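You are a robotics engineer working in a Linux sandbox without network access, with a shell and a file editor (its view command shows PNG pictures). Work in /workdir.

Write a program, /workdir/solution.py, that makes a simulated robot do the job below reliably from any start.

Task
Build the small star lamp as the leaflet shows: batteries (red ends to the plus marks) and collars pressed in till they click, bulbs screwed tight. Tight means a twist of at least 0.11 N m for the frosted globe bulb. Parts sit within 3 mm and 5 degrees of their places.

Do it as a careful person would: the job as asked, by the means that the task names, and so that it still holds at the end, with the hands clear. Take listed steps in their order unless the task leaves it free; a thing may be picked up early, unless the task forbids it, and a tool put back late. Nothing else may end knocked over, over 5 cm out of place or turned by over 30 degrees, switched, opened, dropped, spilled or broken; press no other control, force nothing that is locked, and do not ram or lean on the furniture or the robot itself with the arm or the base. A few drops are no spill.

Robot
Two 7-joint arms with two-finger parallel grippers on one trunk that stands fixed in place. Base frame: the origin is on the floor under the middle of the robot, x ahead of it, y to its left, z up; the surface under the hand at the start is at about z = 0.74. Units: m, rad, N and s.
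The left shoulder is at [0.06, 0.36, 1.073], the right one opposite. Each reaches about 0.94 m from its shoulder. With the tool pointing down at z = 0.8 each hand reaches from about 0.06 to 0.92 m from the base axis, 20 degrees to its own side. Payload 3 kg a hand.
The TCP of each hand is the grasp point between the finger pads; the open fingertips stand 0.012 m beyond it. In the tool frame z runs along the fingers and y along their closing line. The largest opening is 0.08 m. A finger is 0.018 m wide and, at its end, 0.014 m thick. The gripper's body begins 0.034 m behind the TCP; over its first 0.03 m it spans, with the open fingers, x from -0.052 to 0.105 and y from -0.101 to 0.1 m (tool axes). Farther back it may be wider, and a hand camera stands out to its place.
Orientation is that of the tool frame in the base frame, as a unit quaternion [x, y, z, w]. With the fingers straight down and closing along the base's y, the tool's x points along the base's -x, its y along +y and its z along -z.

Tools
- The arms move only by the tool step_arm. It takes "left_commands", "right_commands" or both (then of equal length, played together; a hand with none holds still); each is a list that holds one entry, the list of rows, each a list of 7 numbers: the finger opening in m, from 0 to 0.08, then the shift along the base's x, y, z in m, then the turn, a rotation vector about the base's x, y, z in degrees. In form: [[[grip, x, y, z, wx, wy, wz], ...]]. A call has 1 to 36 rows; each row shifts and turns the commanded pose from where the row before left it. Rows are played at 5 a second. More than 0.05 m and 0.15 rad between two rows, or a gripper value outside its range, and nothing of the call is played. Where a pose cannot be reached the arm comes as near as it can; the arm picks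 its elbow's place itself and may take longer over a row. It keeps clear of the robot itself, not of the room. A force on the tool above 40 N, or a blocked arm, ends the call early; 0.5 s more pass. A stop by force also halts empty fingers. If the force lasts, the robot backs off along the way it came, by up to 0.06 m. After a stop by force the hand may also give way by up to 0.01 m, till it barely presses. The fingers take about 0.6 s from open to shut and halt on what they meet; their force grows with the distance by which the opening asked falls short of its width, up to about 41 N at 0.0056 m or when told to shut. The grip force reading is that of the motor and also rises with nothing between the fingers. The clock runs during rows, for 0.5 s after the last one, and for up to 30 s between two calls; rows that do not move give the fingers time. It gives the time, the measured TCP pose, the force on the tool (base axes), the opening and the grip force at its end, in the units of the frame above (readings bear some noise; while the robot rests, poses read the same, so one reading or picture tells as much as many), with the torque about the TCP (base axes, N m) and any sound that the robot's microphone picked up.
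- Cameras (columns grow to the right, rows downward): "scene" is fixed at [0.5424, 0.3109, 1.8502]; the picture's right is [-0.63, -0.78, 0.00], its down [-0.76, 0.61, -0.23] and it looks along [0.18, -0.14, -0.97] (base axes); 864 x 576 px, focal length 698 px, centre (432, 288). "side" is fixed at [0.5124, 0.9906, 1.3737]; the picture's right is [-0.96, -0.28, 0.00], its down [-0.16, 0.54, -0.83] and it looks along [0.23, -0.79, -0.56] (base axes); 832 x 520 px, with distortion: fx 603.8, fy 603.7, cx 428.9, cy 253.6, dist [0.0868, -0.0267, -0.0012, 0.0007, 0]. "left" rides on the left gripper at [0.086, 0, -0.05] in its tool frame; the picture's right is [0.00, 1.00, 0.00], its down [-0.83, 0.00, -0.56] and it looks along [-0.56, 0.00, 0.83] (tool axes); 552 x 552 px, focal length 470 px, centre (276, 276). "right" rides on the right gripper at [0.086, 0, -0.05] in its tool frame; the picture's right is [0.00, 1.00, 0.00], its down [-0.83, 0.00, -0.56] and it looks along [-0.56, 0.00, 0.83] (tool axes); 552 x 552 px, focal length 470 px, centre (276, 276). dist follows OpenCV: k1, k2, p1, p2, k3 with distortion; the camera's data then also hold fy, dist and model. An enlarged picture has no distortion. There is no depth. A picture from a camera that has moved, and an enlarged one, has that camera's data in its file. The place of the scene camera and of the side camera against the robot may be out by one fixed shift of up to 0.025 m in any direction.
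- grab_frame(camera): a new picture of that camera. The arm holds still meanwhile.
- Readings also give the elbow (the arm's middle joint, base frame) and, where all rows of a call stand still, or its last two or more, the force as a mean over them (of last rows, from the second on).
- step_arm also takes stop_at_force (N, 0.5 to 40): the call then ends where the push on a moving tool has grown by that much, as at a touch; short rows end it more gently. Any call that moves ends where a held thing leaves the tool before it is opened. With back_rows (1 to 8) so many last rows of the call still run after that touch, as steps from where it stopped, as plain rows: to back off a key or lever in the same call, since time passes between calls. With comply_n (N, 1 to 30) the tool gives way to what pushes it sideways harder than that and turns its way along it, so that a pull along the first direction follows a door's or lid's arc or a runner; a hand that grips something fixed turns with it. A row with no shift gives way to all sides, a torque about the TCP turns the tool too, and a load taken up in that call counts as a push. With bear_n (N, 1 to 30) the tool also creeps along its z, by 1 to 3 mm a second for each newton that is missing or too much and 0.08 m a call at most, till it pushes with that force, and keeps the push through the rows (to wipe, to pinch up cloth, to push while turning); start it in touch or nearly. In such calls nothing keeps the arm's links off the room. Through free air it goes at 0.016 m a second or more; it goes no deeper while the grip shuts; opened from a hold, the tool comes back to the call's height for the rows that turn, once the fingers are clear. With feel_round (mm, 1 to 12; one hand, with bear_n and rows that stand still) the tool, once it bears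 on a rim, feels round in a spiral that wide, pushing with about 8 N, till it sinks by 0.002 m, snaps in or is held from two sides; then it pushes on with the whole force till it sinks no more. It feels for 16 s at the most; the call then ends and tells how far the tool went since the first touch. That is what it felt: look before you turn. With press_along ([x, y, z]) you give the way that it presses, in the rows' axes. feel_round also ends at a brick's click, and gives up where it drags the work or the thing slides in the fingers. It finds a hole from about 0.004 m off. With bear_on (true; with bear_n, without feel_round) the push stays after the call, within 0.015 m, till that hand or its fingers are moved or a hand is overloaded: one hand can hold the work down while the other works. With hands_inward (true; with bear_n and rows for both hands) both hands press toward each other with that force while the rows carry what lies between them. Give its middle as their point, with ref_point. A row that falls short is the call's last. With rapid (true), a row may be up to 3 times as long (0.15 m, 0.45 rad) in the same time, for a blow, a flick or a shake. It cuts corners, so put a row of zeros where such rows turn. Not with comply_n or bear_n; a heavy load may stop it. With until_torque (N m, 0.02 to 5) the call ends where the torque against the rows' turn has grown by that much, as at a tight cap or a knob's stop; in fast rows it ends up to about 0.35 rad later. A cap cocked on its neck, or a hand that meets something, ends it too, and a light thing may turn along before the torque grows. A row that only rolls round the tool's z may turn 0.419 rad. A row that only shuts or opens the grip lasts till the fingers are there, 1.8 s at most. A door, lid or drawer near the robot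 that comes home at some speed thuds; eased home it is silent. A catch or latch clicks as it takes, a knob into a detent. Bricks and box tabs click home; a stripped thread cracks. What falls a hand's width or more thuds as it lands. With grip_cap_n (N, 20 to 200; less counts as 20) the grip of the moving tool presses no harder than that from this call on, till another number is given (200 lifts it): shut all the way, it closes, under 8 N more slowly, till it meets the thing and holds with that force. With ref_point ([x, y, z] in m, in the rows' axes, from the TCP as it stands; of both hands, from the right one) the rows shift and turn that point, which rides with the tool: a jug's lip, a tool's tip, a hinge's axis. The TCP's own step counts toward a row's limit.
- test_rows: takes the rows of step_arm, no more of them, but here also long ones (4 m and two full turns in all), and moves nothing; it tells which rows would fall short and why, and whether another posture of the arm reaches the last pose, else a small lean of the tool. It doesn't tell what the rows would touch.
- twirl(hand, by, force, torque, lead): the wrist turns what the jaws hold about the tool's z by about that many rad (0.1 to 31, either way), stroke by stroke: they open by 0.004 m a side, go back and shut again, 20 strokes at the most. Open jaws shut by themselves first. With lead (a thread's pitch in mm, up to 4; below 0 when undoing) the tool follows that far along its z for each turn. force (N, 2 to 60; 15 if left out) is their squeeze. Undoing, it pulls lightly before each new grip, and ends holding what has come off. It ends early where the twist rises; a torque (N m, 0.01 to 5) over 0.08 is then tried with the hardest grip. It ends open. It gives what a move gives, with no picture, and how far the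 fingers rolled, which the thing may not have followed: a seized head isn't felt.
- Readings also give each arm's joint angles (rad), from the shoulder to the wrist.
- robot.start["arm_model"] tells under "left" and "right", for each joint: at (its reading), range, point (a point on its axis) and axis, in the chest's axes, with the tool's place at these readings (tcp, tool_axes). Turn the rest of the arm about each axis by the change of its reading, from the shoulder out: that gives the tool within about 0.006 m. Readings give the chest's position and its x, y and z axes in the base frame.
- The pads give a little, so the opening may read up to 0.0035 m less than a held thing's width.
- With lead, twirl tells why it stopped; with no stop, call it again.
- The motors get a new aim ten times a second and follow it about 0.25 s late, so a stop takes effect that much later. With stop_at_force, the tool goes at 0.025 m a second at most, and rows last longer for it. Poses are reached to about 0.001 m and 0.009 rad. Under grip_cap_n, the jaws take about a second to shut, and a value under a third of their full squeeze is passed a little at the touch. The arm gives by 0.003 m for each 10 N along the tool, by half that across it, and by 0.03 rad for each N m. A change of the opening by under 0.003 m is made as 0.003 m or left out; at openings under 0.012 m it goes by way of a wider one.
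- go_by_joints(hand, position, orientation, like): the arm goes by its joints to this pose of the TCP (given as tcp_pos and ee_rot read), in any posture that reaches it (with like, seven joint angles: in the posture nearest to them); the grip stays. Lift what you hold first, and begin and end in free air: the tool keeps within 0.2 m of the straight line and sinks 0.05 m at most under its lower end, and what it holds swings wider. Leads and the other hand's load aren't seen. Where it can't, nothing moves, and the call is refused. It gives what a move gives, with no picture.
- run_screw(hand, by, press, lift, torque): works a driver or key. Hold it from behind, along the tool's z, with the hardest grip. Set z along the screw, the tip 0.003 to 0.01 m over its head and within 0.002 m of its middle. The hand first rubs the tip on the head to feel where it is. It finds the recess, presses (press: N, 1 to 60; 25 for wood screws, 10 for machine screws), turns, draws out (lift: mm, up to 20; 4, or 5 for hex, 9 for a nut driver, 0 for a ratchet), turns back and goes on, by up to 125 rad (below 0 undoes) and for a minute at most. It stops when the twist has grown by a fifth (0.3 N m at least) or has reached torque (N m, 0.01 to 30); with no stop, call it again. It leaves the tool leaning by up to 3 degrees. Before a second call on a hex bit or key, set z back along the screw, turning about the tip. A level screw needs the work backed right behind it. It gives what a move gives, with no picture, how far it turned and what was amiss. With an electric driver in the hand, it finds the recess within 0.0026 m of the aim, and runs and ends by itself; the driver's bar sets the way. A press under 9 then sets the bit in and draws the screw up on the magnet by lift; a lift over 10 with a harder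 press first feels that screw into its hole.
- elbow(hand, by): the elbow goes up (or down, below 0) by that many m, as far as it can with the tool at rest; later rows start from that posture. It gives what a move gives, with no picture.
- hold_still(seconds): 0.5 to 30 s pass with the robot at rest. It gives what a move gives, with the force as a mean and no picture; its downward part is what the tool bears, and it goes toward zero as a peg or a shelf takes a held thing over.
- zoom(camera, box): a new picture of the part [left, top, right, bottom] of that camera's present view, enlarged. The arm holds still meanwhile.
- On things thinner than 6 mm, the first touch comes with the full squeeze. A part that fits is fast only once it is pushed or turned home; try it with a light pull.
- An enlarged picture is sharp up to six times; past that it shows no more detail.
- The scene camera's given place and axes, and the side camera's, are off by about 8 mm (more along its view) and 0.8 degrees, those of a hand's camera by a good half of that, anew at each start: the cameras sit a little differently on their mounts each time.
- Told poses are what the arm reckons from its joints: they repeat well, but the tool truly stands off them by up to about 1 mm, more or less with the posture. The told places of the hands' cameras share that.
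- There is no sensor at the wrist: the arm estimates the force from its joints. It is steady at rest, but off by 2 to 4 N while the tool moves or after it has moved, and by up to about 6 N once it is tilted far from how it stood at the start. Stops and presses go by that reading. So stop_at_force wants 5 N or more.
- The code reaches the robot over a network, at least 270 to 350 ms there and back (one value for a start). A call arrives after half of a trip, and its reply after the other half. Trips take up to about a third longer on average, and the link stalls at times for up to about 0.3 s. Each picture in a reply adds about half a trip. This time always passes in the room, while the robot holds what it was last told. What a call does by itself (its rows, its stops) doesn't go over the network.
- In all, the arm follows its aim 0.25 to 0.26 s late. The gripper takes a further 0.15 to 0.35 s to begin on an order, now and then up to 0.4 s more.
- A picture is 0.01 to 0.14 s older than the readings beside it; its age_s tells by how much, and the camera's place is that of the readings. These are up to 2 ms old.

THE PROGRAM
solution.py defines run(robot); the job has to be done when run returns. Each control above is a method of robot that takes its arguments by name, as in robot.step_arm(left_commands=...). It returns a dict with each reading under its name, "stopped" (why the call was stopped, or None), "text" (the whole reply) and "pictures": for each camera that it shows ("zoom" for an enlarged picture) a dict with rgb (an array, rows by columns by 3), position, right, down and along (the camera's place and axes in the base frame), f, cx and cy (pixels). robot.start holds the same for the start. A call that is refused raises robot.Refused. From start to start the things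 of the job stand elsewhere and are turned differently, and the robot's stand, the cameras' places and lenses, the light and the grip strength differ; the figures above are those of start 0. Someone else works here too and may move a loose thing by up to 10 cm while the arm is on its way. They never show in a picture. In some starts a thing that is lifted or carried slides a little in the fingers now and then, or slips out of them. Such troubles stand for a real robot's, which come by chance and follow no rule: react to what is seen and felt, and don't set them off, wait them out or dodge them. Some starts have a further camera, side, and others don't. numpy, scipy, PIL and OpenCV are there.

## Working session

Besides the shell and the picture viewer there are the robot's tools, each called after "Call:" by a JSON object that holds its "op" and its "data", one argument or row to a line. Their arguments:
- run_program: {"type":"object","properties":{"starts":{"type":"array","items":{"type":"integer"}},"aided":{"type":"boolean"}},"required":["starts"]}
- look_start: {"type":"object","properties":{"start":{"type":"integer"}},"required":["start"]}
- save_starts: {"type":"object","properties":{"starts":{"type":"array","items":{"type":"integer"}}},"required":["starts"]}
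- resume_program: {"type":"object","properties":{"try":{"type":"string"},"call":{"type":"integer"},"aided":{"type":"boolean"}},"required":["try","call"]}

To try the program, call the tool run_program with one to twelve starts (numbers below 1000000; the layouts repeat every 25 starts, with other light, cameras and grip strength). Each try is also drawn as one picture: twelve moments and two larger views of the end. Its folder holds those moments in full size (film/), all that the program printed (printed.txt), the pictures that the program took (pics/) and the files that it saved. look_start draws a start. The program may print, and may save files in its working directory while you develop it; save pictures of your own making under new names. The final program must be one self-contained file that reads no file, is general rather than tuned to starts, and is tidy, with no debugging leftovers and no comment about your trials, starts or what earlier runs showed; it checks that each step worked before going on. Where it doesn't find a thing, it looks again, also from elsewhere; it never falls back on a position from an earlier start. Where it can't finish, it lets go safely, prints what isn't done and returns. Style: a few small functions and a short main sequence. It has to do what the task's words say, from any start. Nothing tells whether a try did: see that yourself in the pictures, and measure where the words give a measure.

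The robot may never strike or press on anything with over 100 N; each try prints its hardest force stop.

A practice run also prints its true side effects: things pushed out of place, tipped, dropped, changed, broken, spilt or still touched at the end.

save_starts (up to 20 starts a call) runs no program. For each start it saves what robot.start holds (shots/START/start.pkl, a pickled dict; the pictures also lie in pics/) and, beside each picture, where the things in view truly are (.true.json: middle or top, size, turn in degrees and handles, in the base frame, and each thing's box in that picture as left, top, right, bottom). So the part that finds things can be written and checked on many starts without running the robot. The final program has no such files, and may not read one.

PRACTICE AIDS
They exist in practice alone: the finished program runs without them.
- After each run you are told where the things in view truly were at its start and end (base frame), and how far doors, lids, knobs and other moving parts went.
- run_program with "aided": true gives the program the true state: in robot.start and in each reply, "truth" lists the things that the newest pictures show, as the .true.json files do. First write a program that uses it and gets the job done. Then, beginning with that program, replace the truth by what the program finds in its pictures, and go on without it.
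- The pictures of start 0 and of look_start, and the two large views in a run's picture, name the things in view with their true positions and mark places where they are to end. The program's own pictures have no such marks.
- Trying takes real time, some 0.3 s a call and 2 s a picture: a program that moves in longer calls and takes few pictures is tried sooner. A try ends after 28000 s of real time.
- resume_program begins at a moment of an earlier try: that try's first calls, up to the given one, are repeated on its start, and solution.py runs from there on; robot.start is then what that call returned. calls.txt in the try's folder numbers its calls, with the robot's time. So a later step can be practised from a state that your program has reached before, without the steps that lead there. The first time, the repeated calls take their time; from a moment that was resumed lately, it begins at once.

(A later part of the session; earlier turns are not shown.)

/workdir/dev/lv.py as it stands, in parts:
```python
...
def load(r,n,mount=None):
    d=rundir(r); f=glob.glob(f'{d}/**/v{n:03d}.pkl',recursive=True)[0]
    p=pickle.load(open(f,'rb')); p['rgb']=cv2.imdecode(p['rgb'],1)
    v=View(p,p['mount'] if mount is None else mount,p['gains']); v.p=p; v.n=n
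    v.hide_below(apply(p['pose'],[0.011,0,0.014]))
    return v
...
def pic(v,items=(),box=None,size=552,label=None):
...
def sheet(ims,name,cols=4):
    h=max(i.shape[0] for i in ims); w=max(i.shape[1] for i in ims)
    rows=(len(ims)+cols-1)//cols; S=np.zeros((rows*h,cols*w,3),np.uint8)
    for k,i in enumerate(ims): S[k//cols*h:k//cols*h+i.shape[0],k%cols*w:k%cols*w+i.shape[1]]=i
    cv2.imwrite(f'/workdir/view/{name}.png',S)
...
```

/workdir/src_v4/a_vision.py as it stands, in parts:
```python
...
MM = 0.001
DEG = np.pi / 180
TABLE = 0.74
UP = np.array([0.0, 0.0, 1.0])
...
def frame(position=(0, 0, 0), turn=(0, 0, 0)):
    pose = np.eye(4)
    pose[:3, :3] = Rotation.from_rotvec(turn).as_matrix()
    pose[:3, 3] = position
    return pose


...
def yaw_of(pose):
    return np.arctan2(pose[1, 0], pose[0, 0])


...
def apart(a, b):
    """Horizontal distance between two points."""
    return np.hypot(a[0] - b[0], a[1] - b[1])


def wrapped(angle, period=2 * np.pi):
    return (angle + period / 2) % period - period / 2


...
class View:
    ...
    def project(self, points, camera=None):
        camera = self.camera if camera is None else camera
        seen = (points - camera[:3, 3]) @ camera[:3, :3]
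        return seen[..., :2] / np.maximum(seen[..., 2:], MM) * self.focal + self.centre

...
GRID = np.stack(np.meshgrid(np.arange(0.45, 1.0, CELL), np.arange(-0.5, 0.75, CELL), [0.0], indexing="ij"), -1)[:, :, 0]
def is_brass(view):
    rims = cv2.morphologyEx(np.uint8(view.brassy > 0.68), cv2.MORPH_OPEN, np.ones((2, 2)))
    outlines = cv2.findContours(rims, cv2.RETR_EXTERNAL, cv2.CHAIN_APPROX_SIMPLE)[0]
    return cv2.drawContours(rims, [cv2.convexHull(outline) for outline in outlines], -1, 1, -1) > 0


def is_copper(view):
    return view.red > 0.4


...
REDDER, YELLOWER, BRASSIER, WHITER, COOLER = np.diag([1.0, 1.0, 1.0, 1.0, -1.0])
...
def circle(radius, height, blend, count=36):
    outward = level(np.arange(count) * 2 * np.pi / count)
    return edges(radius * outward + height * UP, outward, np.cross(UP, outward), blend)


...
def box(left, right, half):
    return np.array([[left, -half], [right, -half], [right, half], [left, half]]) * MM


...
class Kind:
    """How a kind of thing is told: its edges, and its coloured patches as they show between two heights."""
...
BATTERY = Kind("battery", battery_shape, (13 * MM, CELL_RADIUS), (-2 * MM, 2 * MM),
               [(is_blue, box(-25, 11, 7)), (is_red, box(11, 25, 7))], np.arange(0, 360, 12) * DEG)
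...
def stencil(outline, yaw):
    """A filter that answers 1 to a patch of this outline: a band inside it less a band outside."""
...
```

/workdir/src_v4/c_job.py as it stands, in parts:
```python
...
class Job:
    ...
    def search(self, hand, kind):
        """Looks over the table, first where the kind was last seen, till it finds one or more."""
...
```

View /workdir/view/v.png

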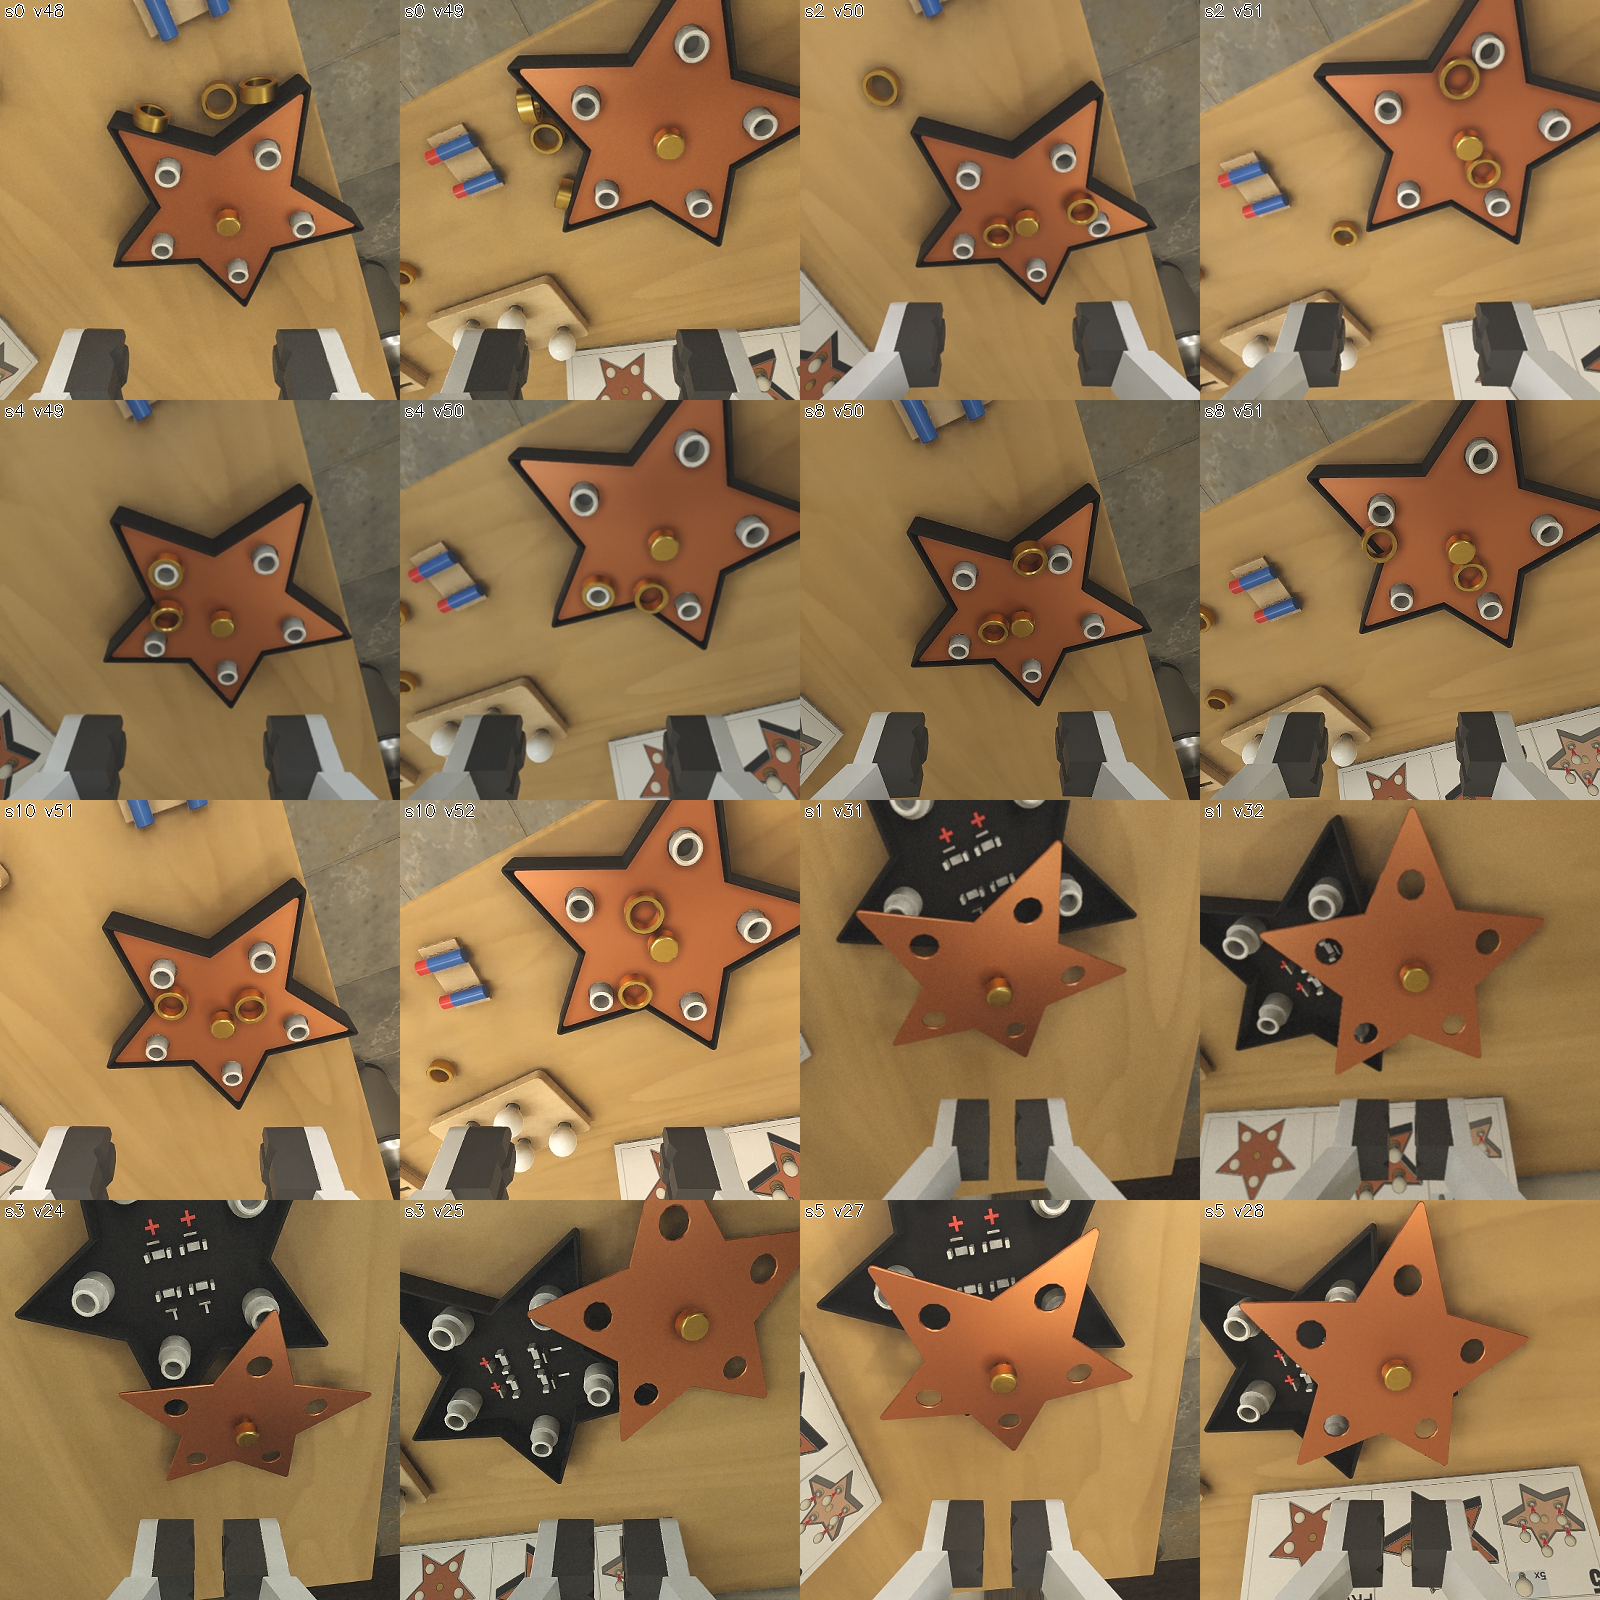

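```bash
cd /workdir/dev; cat > flip.py <<'E'
from lv import *
ims=[]
d='/workdir/runs/026_start42'
for n,c in ((37,(0.661,-0.153,0.747)),(40,(0.618,-0.152,0.747))):
    v=load(d,n); u=v.project(np.array(c)).astype(int); r=70
    ims.append(pic(v,box=(u[0]-r,u[1]-r,u[0]+r,u[1]+r),size=500))
d='/workdir/runs/034_start0'
for n,c in ((48,(0.684,0.033,0.755)),):
    v=load(d,n); u=v.project(np.array(c)).astype(int); r=45
    ims.append(pic(v,box=(u[0]-r,u[1]-r,u[0]+r,u[1]+r),size=500))
d='/workdir/runs/026_start42'
for n in (38,41,43):
    v=load(d,n); u=v.project(v.p['pose'][:3,3]).astype(int); r=110
    ims.append(pic(v,box=(u[0]-r,552-2*r,u[0]+r,552),size=500))
sheet(ims,'v',3)
E
python3 flip.py
```

```text
(no output)
```

View /workdir/view/v.png

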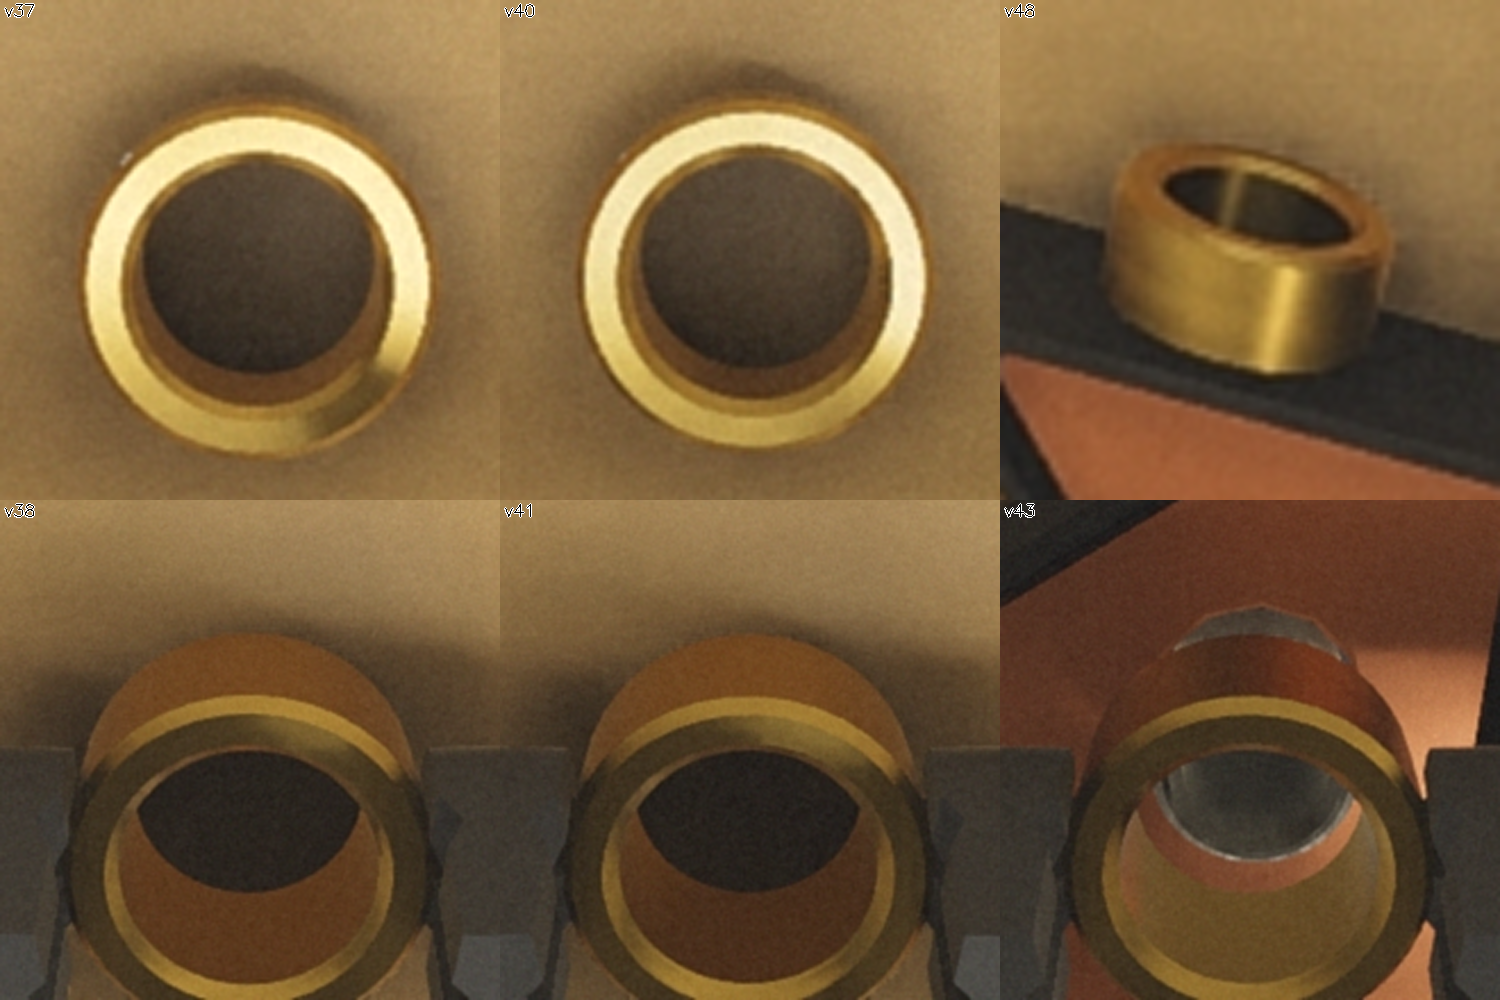

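```bash
cd /workdir; sed -n 101,112p runs/026_start42/log.txt | cut -c1-230; cat runs/026_start42/printed.txt; cd dev; python3 - <<'E'
from lv import *
import glob
d='/workdir/runs/026_start42'
fs=sorted(glob.glob(d+'/v*.pkl'))
for f in fs[44:50]+fs[-3:]:
    p=pickle.load(open(f,'rb')); print(f[-8:],p['call'],[(t['centre'],t.get('tilt')) for t in p['truth'] or [] if 'collar' in t['name']])
p=pickle.load(open(fs[-1],'rb')); print([t for t in p['truth'] if 'collar' in t['name']][0])
E
```

```text
[ 254.6 c156]      r [12] [0.7338, 0.1521, 0.7914] f [-0.1, -0.9, -0.8] tq 0.05 op 0.0295   
[ 254.6 c156]   set down off [0.1 -0.1 4.8] [0.2 -0.1 0.1]
[ 261.1 c160]      r [30] [0.7343, 0.1513, 0.7985] f [-1.0, -0.5, 3.2] tq -0.02 op 0.0245 STOP  
[ 263.7 c161]      r [40] [0.7352, 0.1513, 0.7987] f [-2.2, -0.5, 5.1] tq -0.15 op 0.0245 the force on the tool passed its limit at 48 N (the readings are from after the stop); the commanded pose is n  
[ 266.2 c162]      r [40] [0.7358, 0.151, 0.7986] f [-2.3, -1.0, 5.6] tq -0.17 op 0.0245 the force on the tool passed its limit at 43 N (the readings are from after the stop); the commanded pose is n  
[ 267.6 c163] == fit_collar [1] wall 635
[ 270.8 c165]   v46 sight collar [[713.5, -222.3, 747.0]]
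[ 270.8 c165]   v46 close [713.5 -222.3 747.0] [0.0 0.0 0.0] q 0.54 truth [0.715, -0.221, 0.747] yaw -115.0 tilt 0
[ 277.1 c169]   v47 grasp held [-3.3 0.0 10.1] [-0.2 157.6 0.3] bias [-0.3 -1.5 -0.1] op 0.0298 true-est [-1.6, -0.9, -0.0] yaw 52 tilt 0
[ 281.1 c171]   v48 hold change [0.0 -0.3 0.7] [-0.0 0.0 0.0] op 0.0298 q 0.60  true-est [-2.0, -0.9, -0.7] yaw 52 tilt 0
[ 281.1 c171]   v48 lamp [659.5 144.5 740.6] [0.0 0.0 4.7] q 0.84
[ 282.7 c173]   v49 hold change [-0.0 -0.2 0.9] [-0.0 0.0 -0.0] op 0.0298 q 0.64  true-est [-2.2, -0.7, -0.3] yaw 52 tilt 0
fit_collar: the collar slipped out of the fingers
Not certain: a collar was not heard to click
v045.pkl 155 [([0.604, 0.098, 0.777], 0), ([0.689, 0.078, 0.777], 0), ([0.597, 0.185, 0.777], 0), ([0.734, 0.152, 0.789], 177), ([0.715, -0.221, 0.747], 0)]
v046.pkl 165 [([0.604, 0.098, 0.777], 0), ([0.689, 0.078, 0.777], 0), ([0.597, 0.185, 0.777], 0), ([0.734, 0.152, 0.777], 180), ([0.715, -0.221, 0.747], 0)]
v047.pkl 169 [([0.604, 0.098, 0.777], 0), ([0.689, 0.078, 0.777], 0), ([0.597, 0.185, 0.777], 0), ([0.734, 0.152, 0.777], 180), ([0.715, -0.222, 0.747], 0)]
v048.pkl 171 [([0.604, 0.098, 0.777], 0), ([0.689, 0.078, 0.777], 0), ([0.597, 0.185, 0.777], 0), ([0.734, 0.152, 0.777], 180), ([0.666, 0.208, 0.832], 0)]
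v049.pkl 173 [([0.604, 0.098, 0.777], 0), ([0.689, 0.078, 0.777], 0), ([0.597, 0.185, 0.777], 0), ([0.734, 0.152, 0.777], 180), ([0.678, 0.219, 0.796], 0)]
v050.pkl 181 [([0.604, 0.098, 0.777], 0), ([0.689, 0.078, 0.777], 0), ([0.597, 0.185, 0.777], 0), ([0.734, 0.152, 0.777], 180), ([0.677, 0.218, 0.777], 0)]
v105.pkl 383 [([0.587, 0.113, 0.777], 0), ([0.666, 0.077, 0.777], 0), ([0.597, 0.199, 0.777], 0), ([0.725, 0.141, 0.777], 180), ([0.682, 0.217, 0.777], 0)]
v106.pkl 385 [([0.587, 0.113, 0.777], 0), ([0.666, 0.077, 0.777], 0), ([0.597, 0.199, 0.777], 0), ([0.725, 0.141, 0.777], 180), ([0.682, 0.217, 0.777], 0)]
v107.pkl 388 [([0.587, 0.113, 0.777], 0), ([0.666, 0.077, 0.777], 0), ([0.597, 0.199, 0.777], 0), ([0.725, 0.141, 0.777], 180), ([0.683, 0.217, 0.777], 0)]
{'name': 'brass collar', 'centre': [0.587, 0.113, 0.777], 'size': [0.031, 0.031, 0.014], 'yaw': -91.0, 'tilt': 0, 'foot_top_z': [0.77, 0.784]}
```

```bash
cd /workdir/dev; cat > stray.py <<'E'
from lv import *
import re, time
def sets():
    for d in sorted(glob.glob('/workdir/runs/032_*')+glob.glob('/workdir/runs/034_*')):
        for l in open(d+'/log.txt'):
            if 'VIEWS' in l: yield d, eval(re.search(r'VIEWS (\[.*?\])',l).group(1))
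if __name__=='__main__':
    ims=[]
    for s,n in ((0,48),(2,50),(4,49),(8,50),(10,51),(1,31)):
        for k in (0,1):
            v=load(f'/workdir/runs/034_start{s}',n+k)
            im=v.p['rgb'][...,::-1].copy(); m=is_brass(v)
            im[m]=im[m]*0.4+np.array([255,0,0])*0.6; im[v.brassy>0.68]=im[v.brassy>0.68]*0.5+np.array([0,255,0])*0.5
            ims.append(cv2.resize(im,(400,400),interpolation=cv2.INTER_AREA))
    sheet(ims,'v',4)
E
python3 stray.py
```

```text
(no output)
```

View /workdir/view/v.png

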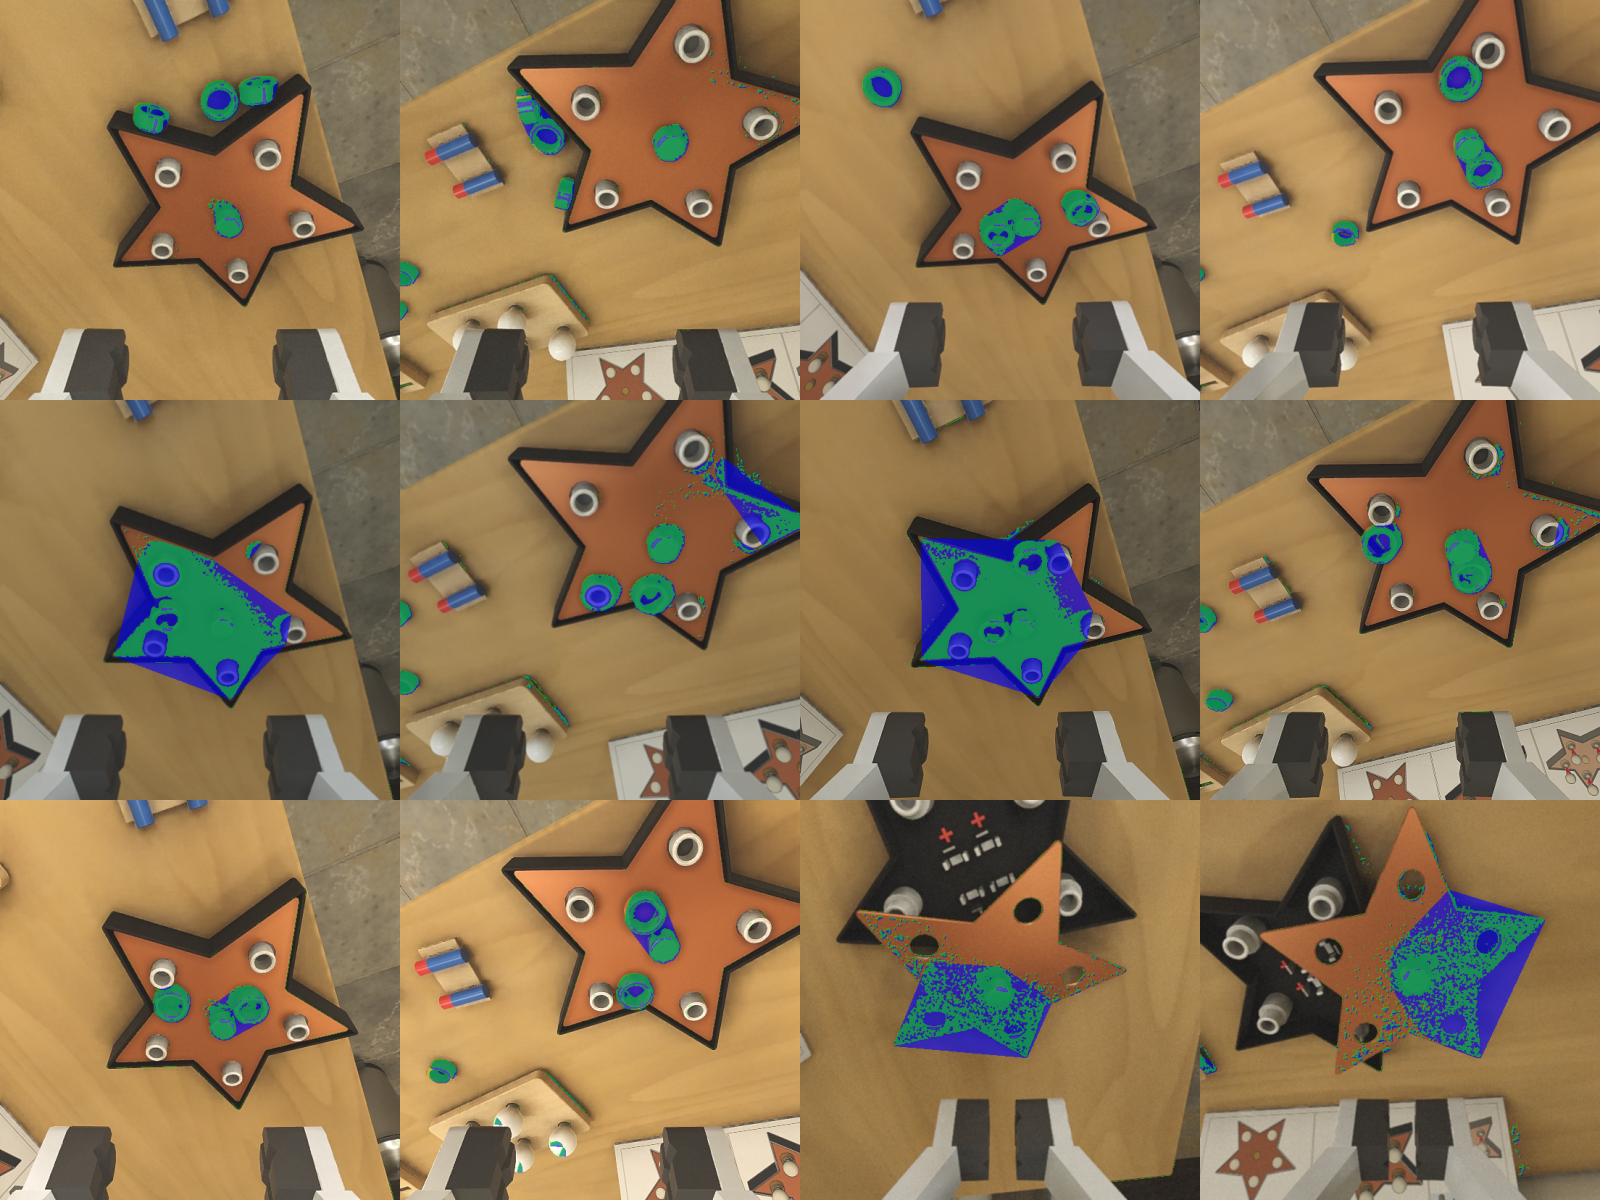

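```bash
cd /workdir/dev; cat > stray2.py <<'E'
from stray import *
def gilt(v,t):
    rims = cv2.morphologyEx(np.uint8(v.brassy - t*np.maximum(v.red-0.3,0) > 0.68), cv2.MORPH_OPEN, np.ones((2, 2)))
    outlines = cv2.findContours(rims, cv2.RETR_EXTERNAL, cv2.CHAIN_APPROX_SIMPLE)[0]
    raw=rims>0
    return cv2.drawContours(rims, [cv2.convexHull(outline) for outline in outlines], -1, 1, -1) > 0, raw
ims=[]
for s,n in ((0,48),(2,50),(4,49),(8,50),(10,51),(1,31)):
    for k in (0,1):
        v=load(f'/workdir/runs/034_start{s}',n+k)
        im=v.p['rgb'][...,::-1].copy(); m,raw=gilt(v,float(sys.argv[1]))
        im[m]=im[m]*0.4+np.array([255,0,0])*0.6; im[raw]=im[raw]*0.5+np.array([0,255,0])*0.5
        ims.append(cv2.resize(im[40:440,76:476],(400,400),interpolation=cv2.INTER_AREA))
        c=is_copper(v)&~m; print(s,n+k,'copper red',np.percentile(v.red[c],[5,50,95]).round(2),'brassy',np.percentile(v.brassy[c],[5,50,95]).round(2))
sheet(ims,'v',4)
E
python3 stray2.py 1.0
```

```text
0 48 copper red [0.45 0.53 0.56] brassy [0.52 0.61 0.66]
0 49 copper red [0.43 0.52 0.55] brassy [0.47 0.61 0.66]
2 50 copper red [0.44 0.53 0.57] brassy [0.51 0.62 0.73]
2 51 copper red [0.44 0.52 0.54] brassy [0.49 0.58 0.61]
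4 49 copper red [0.46 0.54 0.58] brassy [0.56 0.69 0.79]
4 50 copper red [0.44 0.53 0.55] brassy [0.49 0.64 0.7 ]
8 50 copper red [0.44 0.53 0.56] brassy [0.57 0.71 0.8 ]
8 51 copper red [0.44 0.52 0.54] brassy [0.49 0.63 0.68]
10 51 copper red [0.44 0.53 0.58] brassy [0.51 0.62 0.71]
10 52 copper red [0.43 0.52 0.55] brassy [0.46 0.58 0.62]
1 31 copper red [0.42 0.53 0.57] brassy [0.53 0.65 0.74]
1 32 copper red [0.45 0.52 0.56] brassy [0.5  0.65 0.73]
```

View /workdir/view/v.png

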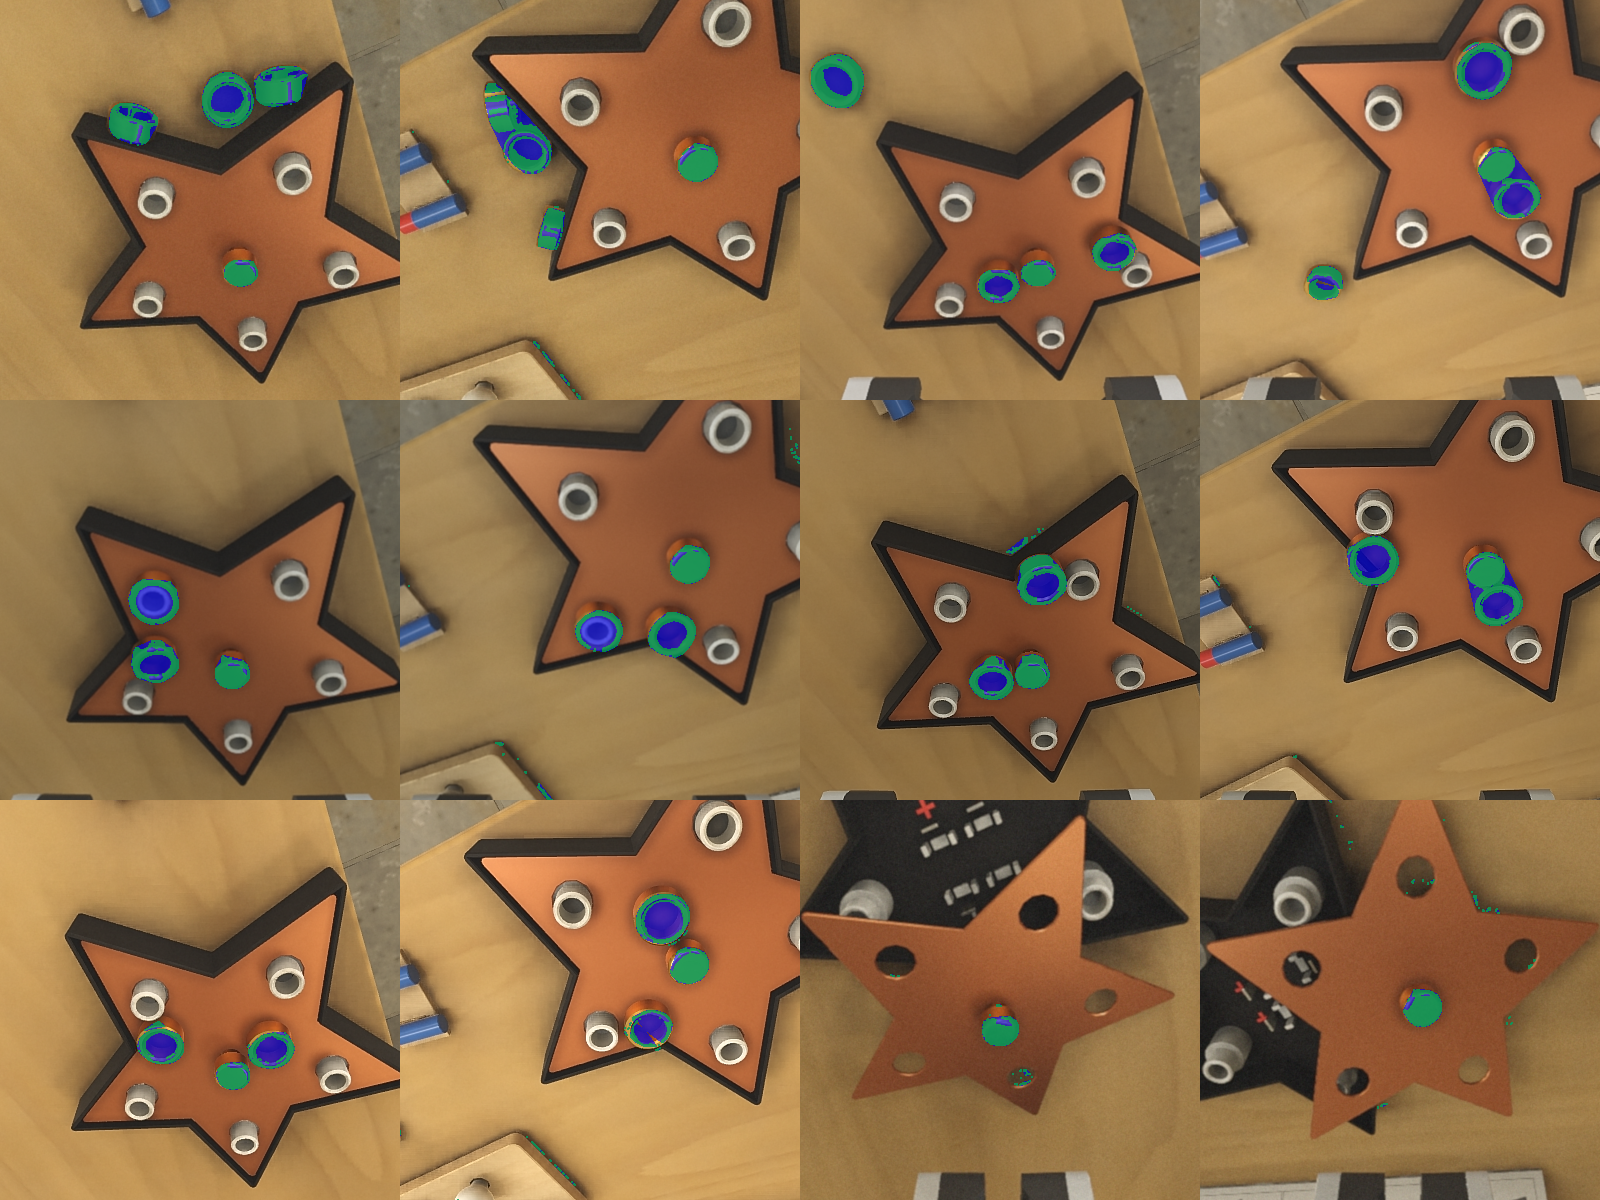

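```bash
cd /workdir/dev; cat > stray3.py <<'E'
from stray import *
from multiprocessing import Pool
def is_brass(view):
    rims = cv2.morphologyEx(np.uint8(view.brassy - np.maximum(view.red - 0.3, 0) > 0.68), cv2.MORPH_OPEN, np.ones((2, 2)))
    outlines = cv2.findContours(rims, cv2.RETR_EXTERNAL, cv2.CHAIN_APPROX_SIMPLE)[0]
    return cv2.drawContours(rims, [cv2.convexHull(outline) for outline in outlines], -1, 1, -1) > 0
LEVEL = Kind("collar", None, np.array([7,37,41,45,50])*MM, (5*MM,7*MM), [(is_brass, circle(15.5*MM,0,WHITER))])
EDGE = Kind("edge", None, np.array([15.5,45.5])*MM, (-6*MM,6*MM), [(is_brass, box(-7,7,15))], np.arange(0,180,12)*DEG)
KNOB = Kind("face", None, np.arange(16,72,4)*MM, (8*MM,10*MM), [(is_brass, circle(12*MM,0,WHITER))])
CELLK = Kind("battery", None, np.arange(7,40,3)*MM, (-2*MM,2*MM), BATTERY.patches, BATTERY.yaws)
def match(views, kind, height):
    plans = [np.mean([np.minimum(*[view.plan(mask(view), height + z) for z in kind.heights]) for view in views],0) for mask, _ in kind.patches]
    return [np.mean([cv2.filter2D(plan, -1, stencil(outline, yaw), borderType=cv2.BORDER_CONSTANT)
                                for plan, (_, outline) in zip(plans, kind.patches)], 0) for yaw in kind.yaws]
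def spots(views, kinds, least=0.25):
    options=[(kind,h,yaw) for kind in kinds for h in kind.rests for yaw in kind.yaws]
    scores=np.array([s for kind in kinds for h in kind.rests for s in match(views,kind,TABLE+h)])
    best, poses = scores.max(0), []
    while best.max() > least and len(poses) < 12:
        cell = np.unravel_index(best.argmax(), best.shape)
        col=scores[:, cell[0], cell[1]]
        kind,h,yaw=options[col.argmax()]
        alt=max([s for s,o in zip(col,options) if o[0] is not kind],default=0)
        poses.append((kind,frame(GRID[cell] + (TABLE+h) * UP, yaw * UP),best.max(),alt))
        best[np.linalg.norm(GRID - GRID[cell], axis=2) < 0.02] = 0
    return poses
def one(a):
    d,ns=a; views=[load(d,n) for n in ns]; s=int(d.split('start')[-1]); out=[]
    kinds,name=([CELLK],'blue b') if '032' in d else ([KNOB],'star face') if s%2 else ([LEVEL,EDGE],'collar')
    T={}
    for v in views:
        for t in v.p['truth']:
            if name in t['name']: T[tuple(t['centre'])]=t
    lamp=views[0].p['lamp'][:3,3]
    t0=time.time(); R=spots(views,kinds); out.append(f"{d[-11:]} {ns[0]} {time.time()-t0:.1f}s"); seen=set()
    for kind,p,sc,alt in R:
        k=min(T,key=lambda c:apart(c,p[:3,3])); t=T[k]; e=(p[:3,3]-k)*1000
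        if kind is not KNOB and kind is not CELLK and apart(p[:3,3],lamp)<0.012: continue
        if np.hypot(*e[:2])<20: seen.add(k)
        if kind is not KNOB and t['tilt']%180<12 and abs(k[2]-(0.753 if kind is CELLK else .747))<.001 and apart(k,lamp)>0.19 and np.hypot(*e[:2])<5 and abs(e[2])<7: continue
        out.append(f"    {kind.name} {sc:.2f} alt {alt:.2f} err {e.round(1)} yaw {wrapped(yaw_of(p)-t['yaw']*DEG)/DEG:.0f} truth {k} tilt {t['tilt']} r {apart(k,lamp)*1000:.0f}")
    for k,t in T.items():
        if k not in seen and apart(k,lamp)<0.19: out.append(f"    MISSED {k} {t['tilt']} r {apart(k,lamp)*1000:.0f}")
    return '\n'.join(out)
if __name__=='__main__':
    cv2.setNumThreads(1)
    with Pool(6) as P: print('\n'.join(P.map(one,[a for a in sets() if sys.argv[1] in a[0]])))
E
nproc; OMP_NUM_THREADS=1 python3 stray3.py 032; OMP_NUM_THREADS=1 python3 stray3.py 034
```

```text
2
/032_start0 7 10.0s
    battery 0.49 alt 0.00 err [ 1. -2.  3.] yaw -3 truth (0.724, 0.057, 0.747) tilt 159 r 99
    battery 0.32 alt 0.00 err [ -1.5 -22.    0. ] yaw 177 truth (0.724, 0.057, 0.747) tilt 159 r 99
/032_start0 13 10.1s
    battery 0.47 alt 0.00 err [ 1. -2.  3.] yaw -3 truth (0.724, 0.057, 0.747) tilt 159 r 99
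    battery 0.30 alt 0.00 err [ -1.5 -22.    3. ] yaw 177 truth (0.724, 0.057, 0.747) tilt 159 r 99
032_start10 12 10.0s
    battery 0.45 alt 0.00 err [ 0.5 -4.5  0. ] yaw 0 truth (0.667, -0.003, 0.747) tilt 1 r 144
    battery 0.29 alt 0.00 err [ 3.  15.5  3. ] yaw -180 truth (0.667, -0.003, 0.747) tilt 1 r 144
032_start10 19 10.0s
    battery 0.61 alt 0.00 err [ 0.  -1.5  3. ] yaw -2 truth (0.68, 0.009, 0.747) tilt 163 r 129
    battery 0.33 alt 0.00 err [-15.  21.   3.] yaw -98 truth (0.68, 0.009, 0.747) tilt 163 r 129
    battery 0.31 alt 0.00 err [ 0. 36.  3.] yaw -170 truth (0.68, 0.009, 0.747) tilt 163 r 129
    battery 0.31 alt 0.00 err [17.5  8.5  0. ] yaw 70 truth (0.68, 0.009, 0.747) tilt 163 r 129
    battery 0.27 alt 0.00 err [ -2.5 -21.5   0. ] yaw 178 truth (0.68, 0.009, 0.747) tilt 163 r 129
    battery 0.26 alt 0.00 err [20.  28.5  3. ] yaw 130 truth (0.68, 0.009, 0.747) tilt 163 r 129
032_start12 7 9.8s
    battery 0.55 alt 0.00 err [ 1.5 -3.   0. ] yaw -4 truth (0.686, 0.013, 0.747) tilt 22 r 124
    battery 0.30 alt 0.00 err [ 1.5 17.   3. ] yaw 176 truth (0.686, 0.013, 0.747) tilt 22 r 124
032_start12 14 10.0s
    battery 0.53 alt 0.00 err [ 1.5 -1.5  3. ] yaw 5 truth (0.696, 0.029, 0.747) tilt 153 r 106
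    battery 0.30 alt 0.00 err [  1.5 -21.5   0. ] yaw -175 truth (0.696, 0.029, 0.747) tilt 153 r 106
/032_start2 7 10.0s
    battery 0.82 alt 0.00 err [-1.  0. -1.] yaw 1 truth (0.711, 0.14, 0.76) tilt 106 r 14
    battery 0.39 alt 0.00 err [-28.5 -25.   -4. ] yaw 169 truth (0.711, 0.14, 0.76) tilt 106 r 14
    battery 0.39 alt 0.00 err [ -3.5 -30.   -4. ] yaw -107 truth (0.711, 0.14, 0.76) tilt 106 r 14
    battery 0.38 alt 0.00 err [-28.5  -2.5  -4. ] yaw 97 truth (0.711, 0.14, 0.76) tilt 106 r 14
    battery 0.38 alt 0.00 err [14. 15.  2.] yaw -179 truth (0.711, 0.14, 0.76) tilt 106 r 14
/032_start2 14 10.1s
    battery 0.82 alt 0.00 err [-1.  0. -1.] yaw 1 truth (0.711, 0.14, 0.76) tilt 106 r 14
    battery 0.60 alt 0.00 err [ 2.5 -2.   3. ] yaw 2 truth (0.71, -0.008, 0.747) tilt 106 r 141
    battery 0.40 alt 0.00 err [-26.  -27.5  -4. ] yaw -179 truth (0.711, 0.14, 0.76) tilt 106 r 14
    battery 0.39 alt 0.00 err [ -3.5 -30.   -4. ] yaw -107 truth (0.711, 0.14, 0.76) tilt 106 r 14
    battery 0.38 alt 0.00 err [-28.5  -2.5  -4. ] yaw 97 truth (0.711, 0.14, 0.76) tilt 106 r 14
    battery 0.38 alt 0.00 err [14. 15.  5.] yaw -179 truth (0.711, 0.14, 0.76) tilt 106 r 14
    battery 0.36 alt 0.00 err [-27.5  15.5   3. ] yaw -142 truth (0.71, -0.008, 0.747) tilt 106 r 141
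    battery 0.33 alt 0.00 err [ 5. 23.  3.] yaw 86 truth (0.71, -0.008, 0.747) tilt 106 r 141
    battery 0.30 alt 0.00 err [-20.   -4.5   3. ] yaw -70 truth (0.71, -0.008, 0.747) tilt 106 r 141
    battery 0.30 alt 0.00 err [-12.5  33.    6. ] yaw 146 truth (0.71, -0.008, 0.747) tilt 106 r 141
    battery 0.26 alt 0.00 err [ 12.5 -19.5   0. ] yaw -178 truth (0.71, -0.008, 0.747) tilt 106 r 141
/032_start3 12 9.9s
    battery 0.84 alt 0.00 err [ 0. -1.  1.] yaw -5 truth (0.775, 0.121, 0.752) tilt 125 r 38
    battery 0.42 alt 0.00 err [  5. -36.   1.] yaw 175 truth (0.775, 0.121, 0.752) tilt 125 r 38
    battery 0.41 alt 0.00 err [-2.5 19.   1. ] yaw 175 truth (0.775, 0.121, 0.752) tilt 125 r 38
    battery 0.40 alt 0.00 err [ 22.5 -18.5   1. ] yaw -101 truth (0.775, 0.121, 0.752) tilt 125 r 38
    battery 0.39 alt 0.00 err [-12.5 -26.    1. ] yaw 103 truth (0.775, 0.121, 0.752) tilt 125 r 38
/032_start3 19 10.0s
    battery 0.87 alt 0.00 err [-1. -1.  4.] yaw -2 truth (0.706, 0.161, 0.752) tilt 140 r 43
    battery 0.83 alt 0.00 err [0.  1.5 4. ] yaw -5 truth (0.775, 0.121, 0.752) tilt 125 r 38
    battery 0.42 alt 0.00 err [ 6.5 34.   4. ] yaw -170 truth (0.706, 0.161, 0.752) tilt 140 r 43
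    battery 0.40 alt 0.00 err [  5. -36.   4.] yaw 175 truth (0.775, 0.121, 0.752) tilt 125 r 38
    battery 0.40 alt 0.00 err [21.5 16.5  4. ] yaw 106 truth (0.706, 0.161, 0.752) tilt 140 r 43
    battery 0.39 alt 0.00 err [-11.  24.   4.] yaw -98 truth (0.706, 0.161, 0.752) tilt 140 r 43
    battery 0.38 alt 0.00 err [ -6. -21.   4.] yaw 178 truth (0.706, 0.161, 0.752) tilt 140 r 43
    battery 0.38 alt 0.00 err [ 20. -21.   4.] yaw -113 truth (0.775, 0.121, 0.752) tilt 125 r 38
    battery 0.38 alt 0.00 err [-15. -21.   4.] yaw 91 truth (0.775, 0.121, 0.752) tilt 125 r 38
    battery 0.36 alt 0.00 err [-5.  21.5  1. ] yaw 175 truth (0.775, 0.121, 0.752) tilt 125 r 38
/032_start5 12 9.8s
    battery 0.75 alt 0.00 err [ 0.  -1.5  1. ] yaw 9 truth (0.64, 0.089, 0.761) tilt 155 r 119
    battery 0.42 alt 0.00 err [ 0.  18.5  4. ] yaw -171 truth (0.64, 0.089, 0.761) tilt 155 r 119
    battery 0.31 alt 0.00 err [ 15. -29.   1.] yaw -123 truth (0.64, 0.089, 0.761) tilt 155 r 119
    battery 0.31 alt 0.00 err [ -7.5 -36.5  -2. ] yaw 165 truth (0.64, 0.089, 0.761) tilt 155 r 119
    battery 0.29 alt 0.00 err [-20. -19.  -2.] yaw 93 truth (0.64, 0.089, 0.761) tilt 155 r 119
/032_start5 18 9.9s
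    battery 0.75 alt 0.00 err [ 0.  -1.5  1. ] yaw 9 truth (0.64, 0.089, 0.761) tilt 155 r 119
    battery 0.42 alt 0.00 err [ 0.  18.5  4. ] yaw -171 truth (0.64, 0.089, 0.761) tilt 155 r 119
    battery 0.31 alt 0.00 err [ 15. -29.   1.] yaw -123 truth (0.64, 0.089, 0.761) tilt 155 r 119
    battery 0.30 alt 0.00 err [-15. -29.   1.] yaw 129 truth (0.64, 0.089, 0.761) tilt 155 r 119
/032_start7 7 6.3s
    battery 0.82 alt 0.00 err [0.5 0.  4. ] yaw -2 truth (0.707, 0.145, 0.761) tilt 139 r 18
    battery 0.49 alt 0.00 err [-22.  -27.5   7. ] yaw 178 truth (0.707, 0.145, 0.761) tilt 139 r 18
    battery 0.49 alt 0.00 err [-24.5  -2.5   7. ] yaw 94 truth (0.707, 0.145, 0.761) tilt 139 r 18
    battery 0.47 alt 0.00 err [  3.  -27.5   7. ] yaw -98 truth (0.707, 0.145, 0.761) tilt 139 r 18
    battery 0.36 alt 0.00 err [10.5 17.5 -2. ] yaw -170 truth (0.707, 0.145, 0.761) tilt 139 r 18
/032_start7 14 6.4s
    battery 0.82 alt 0.00 err [0.5 0.  4. ] yaw -2 truth (0.707, 0.145, 0.761) tilt 139 r 18
    battery 0.55 alt 0.00 err [ 1.  -2.5  3. ] yaw 2 truth (0.684, 0.03, 0.747) tilt 68 r 132
    battery 0.48 alt 0.00 err [-24.5  -2.5   7. ] yaw 94 truth (0.707, 0.145, 0.761) tilt 139 r 18
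    battery 0.48 alt 0.00 err [-19.5 -27.5   7. ] yaw -170 truth (0.707, 0.145, 0.761) tilt 139 r 18
    battery 0.46 alt 0.00 err [  3.  -27.5   7. ] yaw -98 truth (0.707, 0.145, 0.761) tilt 139 r 18
    battery 0.36 alt 0.00 err [10.5 17.5 -2. ] yaw -170 truth (0.707, 0.145, 0.761) tilt 139 r 18
    battery 0.33 alt 0.00 err [-19.  20.   0.] yaw -130 truth (0.684, 0.03, 0.747) tilt 68 r 132
    battery 0.30 alt 0.00 err [11. 25.  0.] yaw 110 truth (0.684, 0.03, 0.747) tilt 68 r 132
    battery 0.25 alt 0.00 err [-19.   0.   0.] yaw -70 truth (0.684, 0.03, 0.747) tilt 68 r 132
/032_start8 7 6.4s
    battery 0.87 alt 0.00 err [-0.5  0.5  1. ] yaw 4 truth (0.753, 0.137, 0.752) tilt 79 r 47
    battery 0.44 alt 0.00 err [-10.5 -34.5   4. ] yaw -164 truth (0.753, 0.137, 0.752) tilt 79 r 47
    battery 0.42 alt 0.00 err [-25.5 -12.    4. ] yaw 100 truth (0.753, 0.137, 0.752) tilt 79 r 47
    battery 0.42 alt 0.00 err [  9.5 -24.5   4. ] yaw -92 truth (0.753, 0.137, 0.752) tilt 79 r 47
    battery 0.38 alt 0.00 err [ 9.5 18.  -2. ] yaw 172 truth (0.753, 0.137, 0.752) tilt 79 r 47
/032_start8 14 6.2s
    battery 0.87 alt 0.00 err [-0.5  0.5  1. ] yaw 4 truth (0.753, 0.137, 0.752) tilt 79 r 47
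    battery 0.59 alt 0.00 err [ 0. -3.  3.] yaw 6 truth (0.65, 0.013, 0.747) tilt 42 r 131
    battery 0.44 alt 0.00 err [-10.5 -34.5   4. ] yaw -164 truth (0.753, 0.137, 0.752) tilt 79 r 47
    battery 0.43 alt 0.00 err [-25.5 -12.    4. ] yaw 100 truth (0.753, 0.137, 0.752) tilt 79 r 47
    battery 0.41 alt 0.00 err [  9.5 -24.5   4. ] yaw -92 truth (0.753, 0.137, 0.752) tilt 79 r 47
    battery 0.37 alt 0.00 err [ 7.  20.5  1. ] yaw -176 truth (0.753, 0.137, 0.752) tilt 79 r 47
    battery 0.32 alt 0.00 err [ 0. 17.  6.] yaw -174 truth (0.65, 0.013, 0.747) tilt 42 r 131
    battery 0.25 alt 0.00 err [  2.5 -38.    3. ] yaw -174 truth (0.65, 0.013, 0.747) tilt 42 r 131multiprocessing.pool.RemoteTraceback: 
"""
Traceback (most recent call last):
  File "/workdir/dev/stray3.py", line 37, in one
    k=min(T,key=lambda c:apart(c,p[:3,3])); t=T[k]; e=(p[:3,3]-k)*1000
ValueError: min() iterable argument is empty
"""

The above exception was the direct cause of the following exception:

Traceback (most recent call last):
  File "/workdir/dev/stray3.py", line 47, in <module>
    with Pool(6) as P: print('\n'.join(P.map(one,[a for a in sets() if sys.argv[1] in a[0]])))
                                       ~~~~~^^^^^^^^^^^^^^^^^^^^^^^^^^^^^^^^^^^^^^^^^^^^^^^^
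ValueError: min() iterable argument is empty
```

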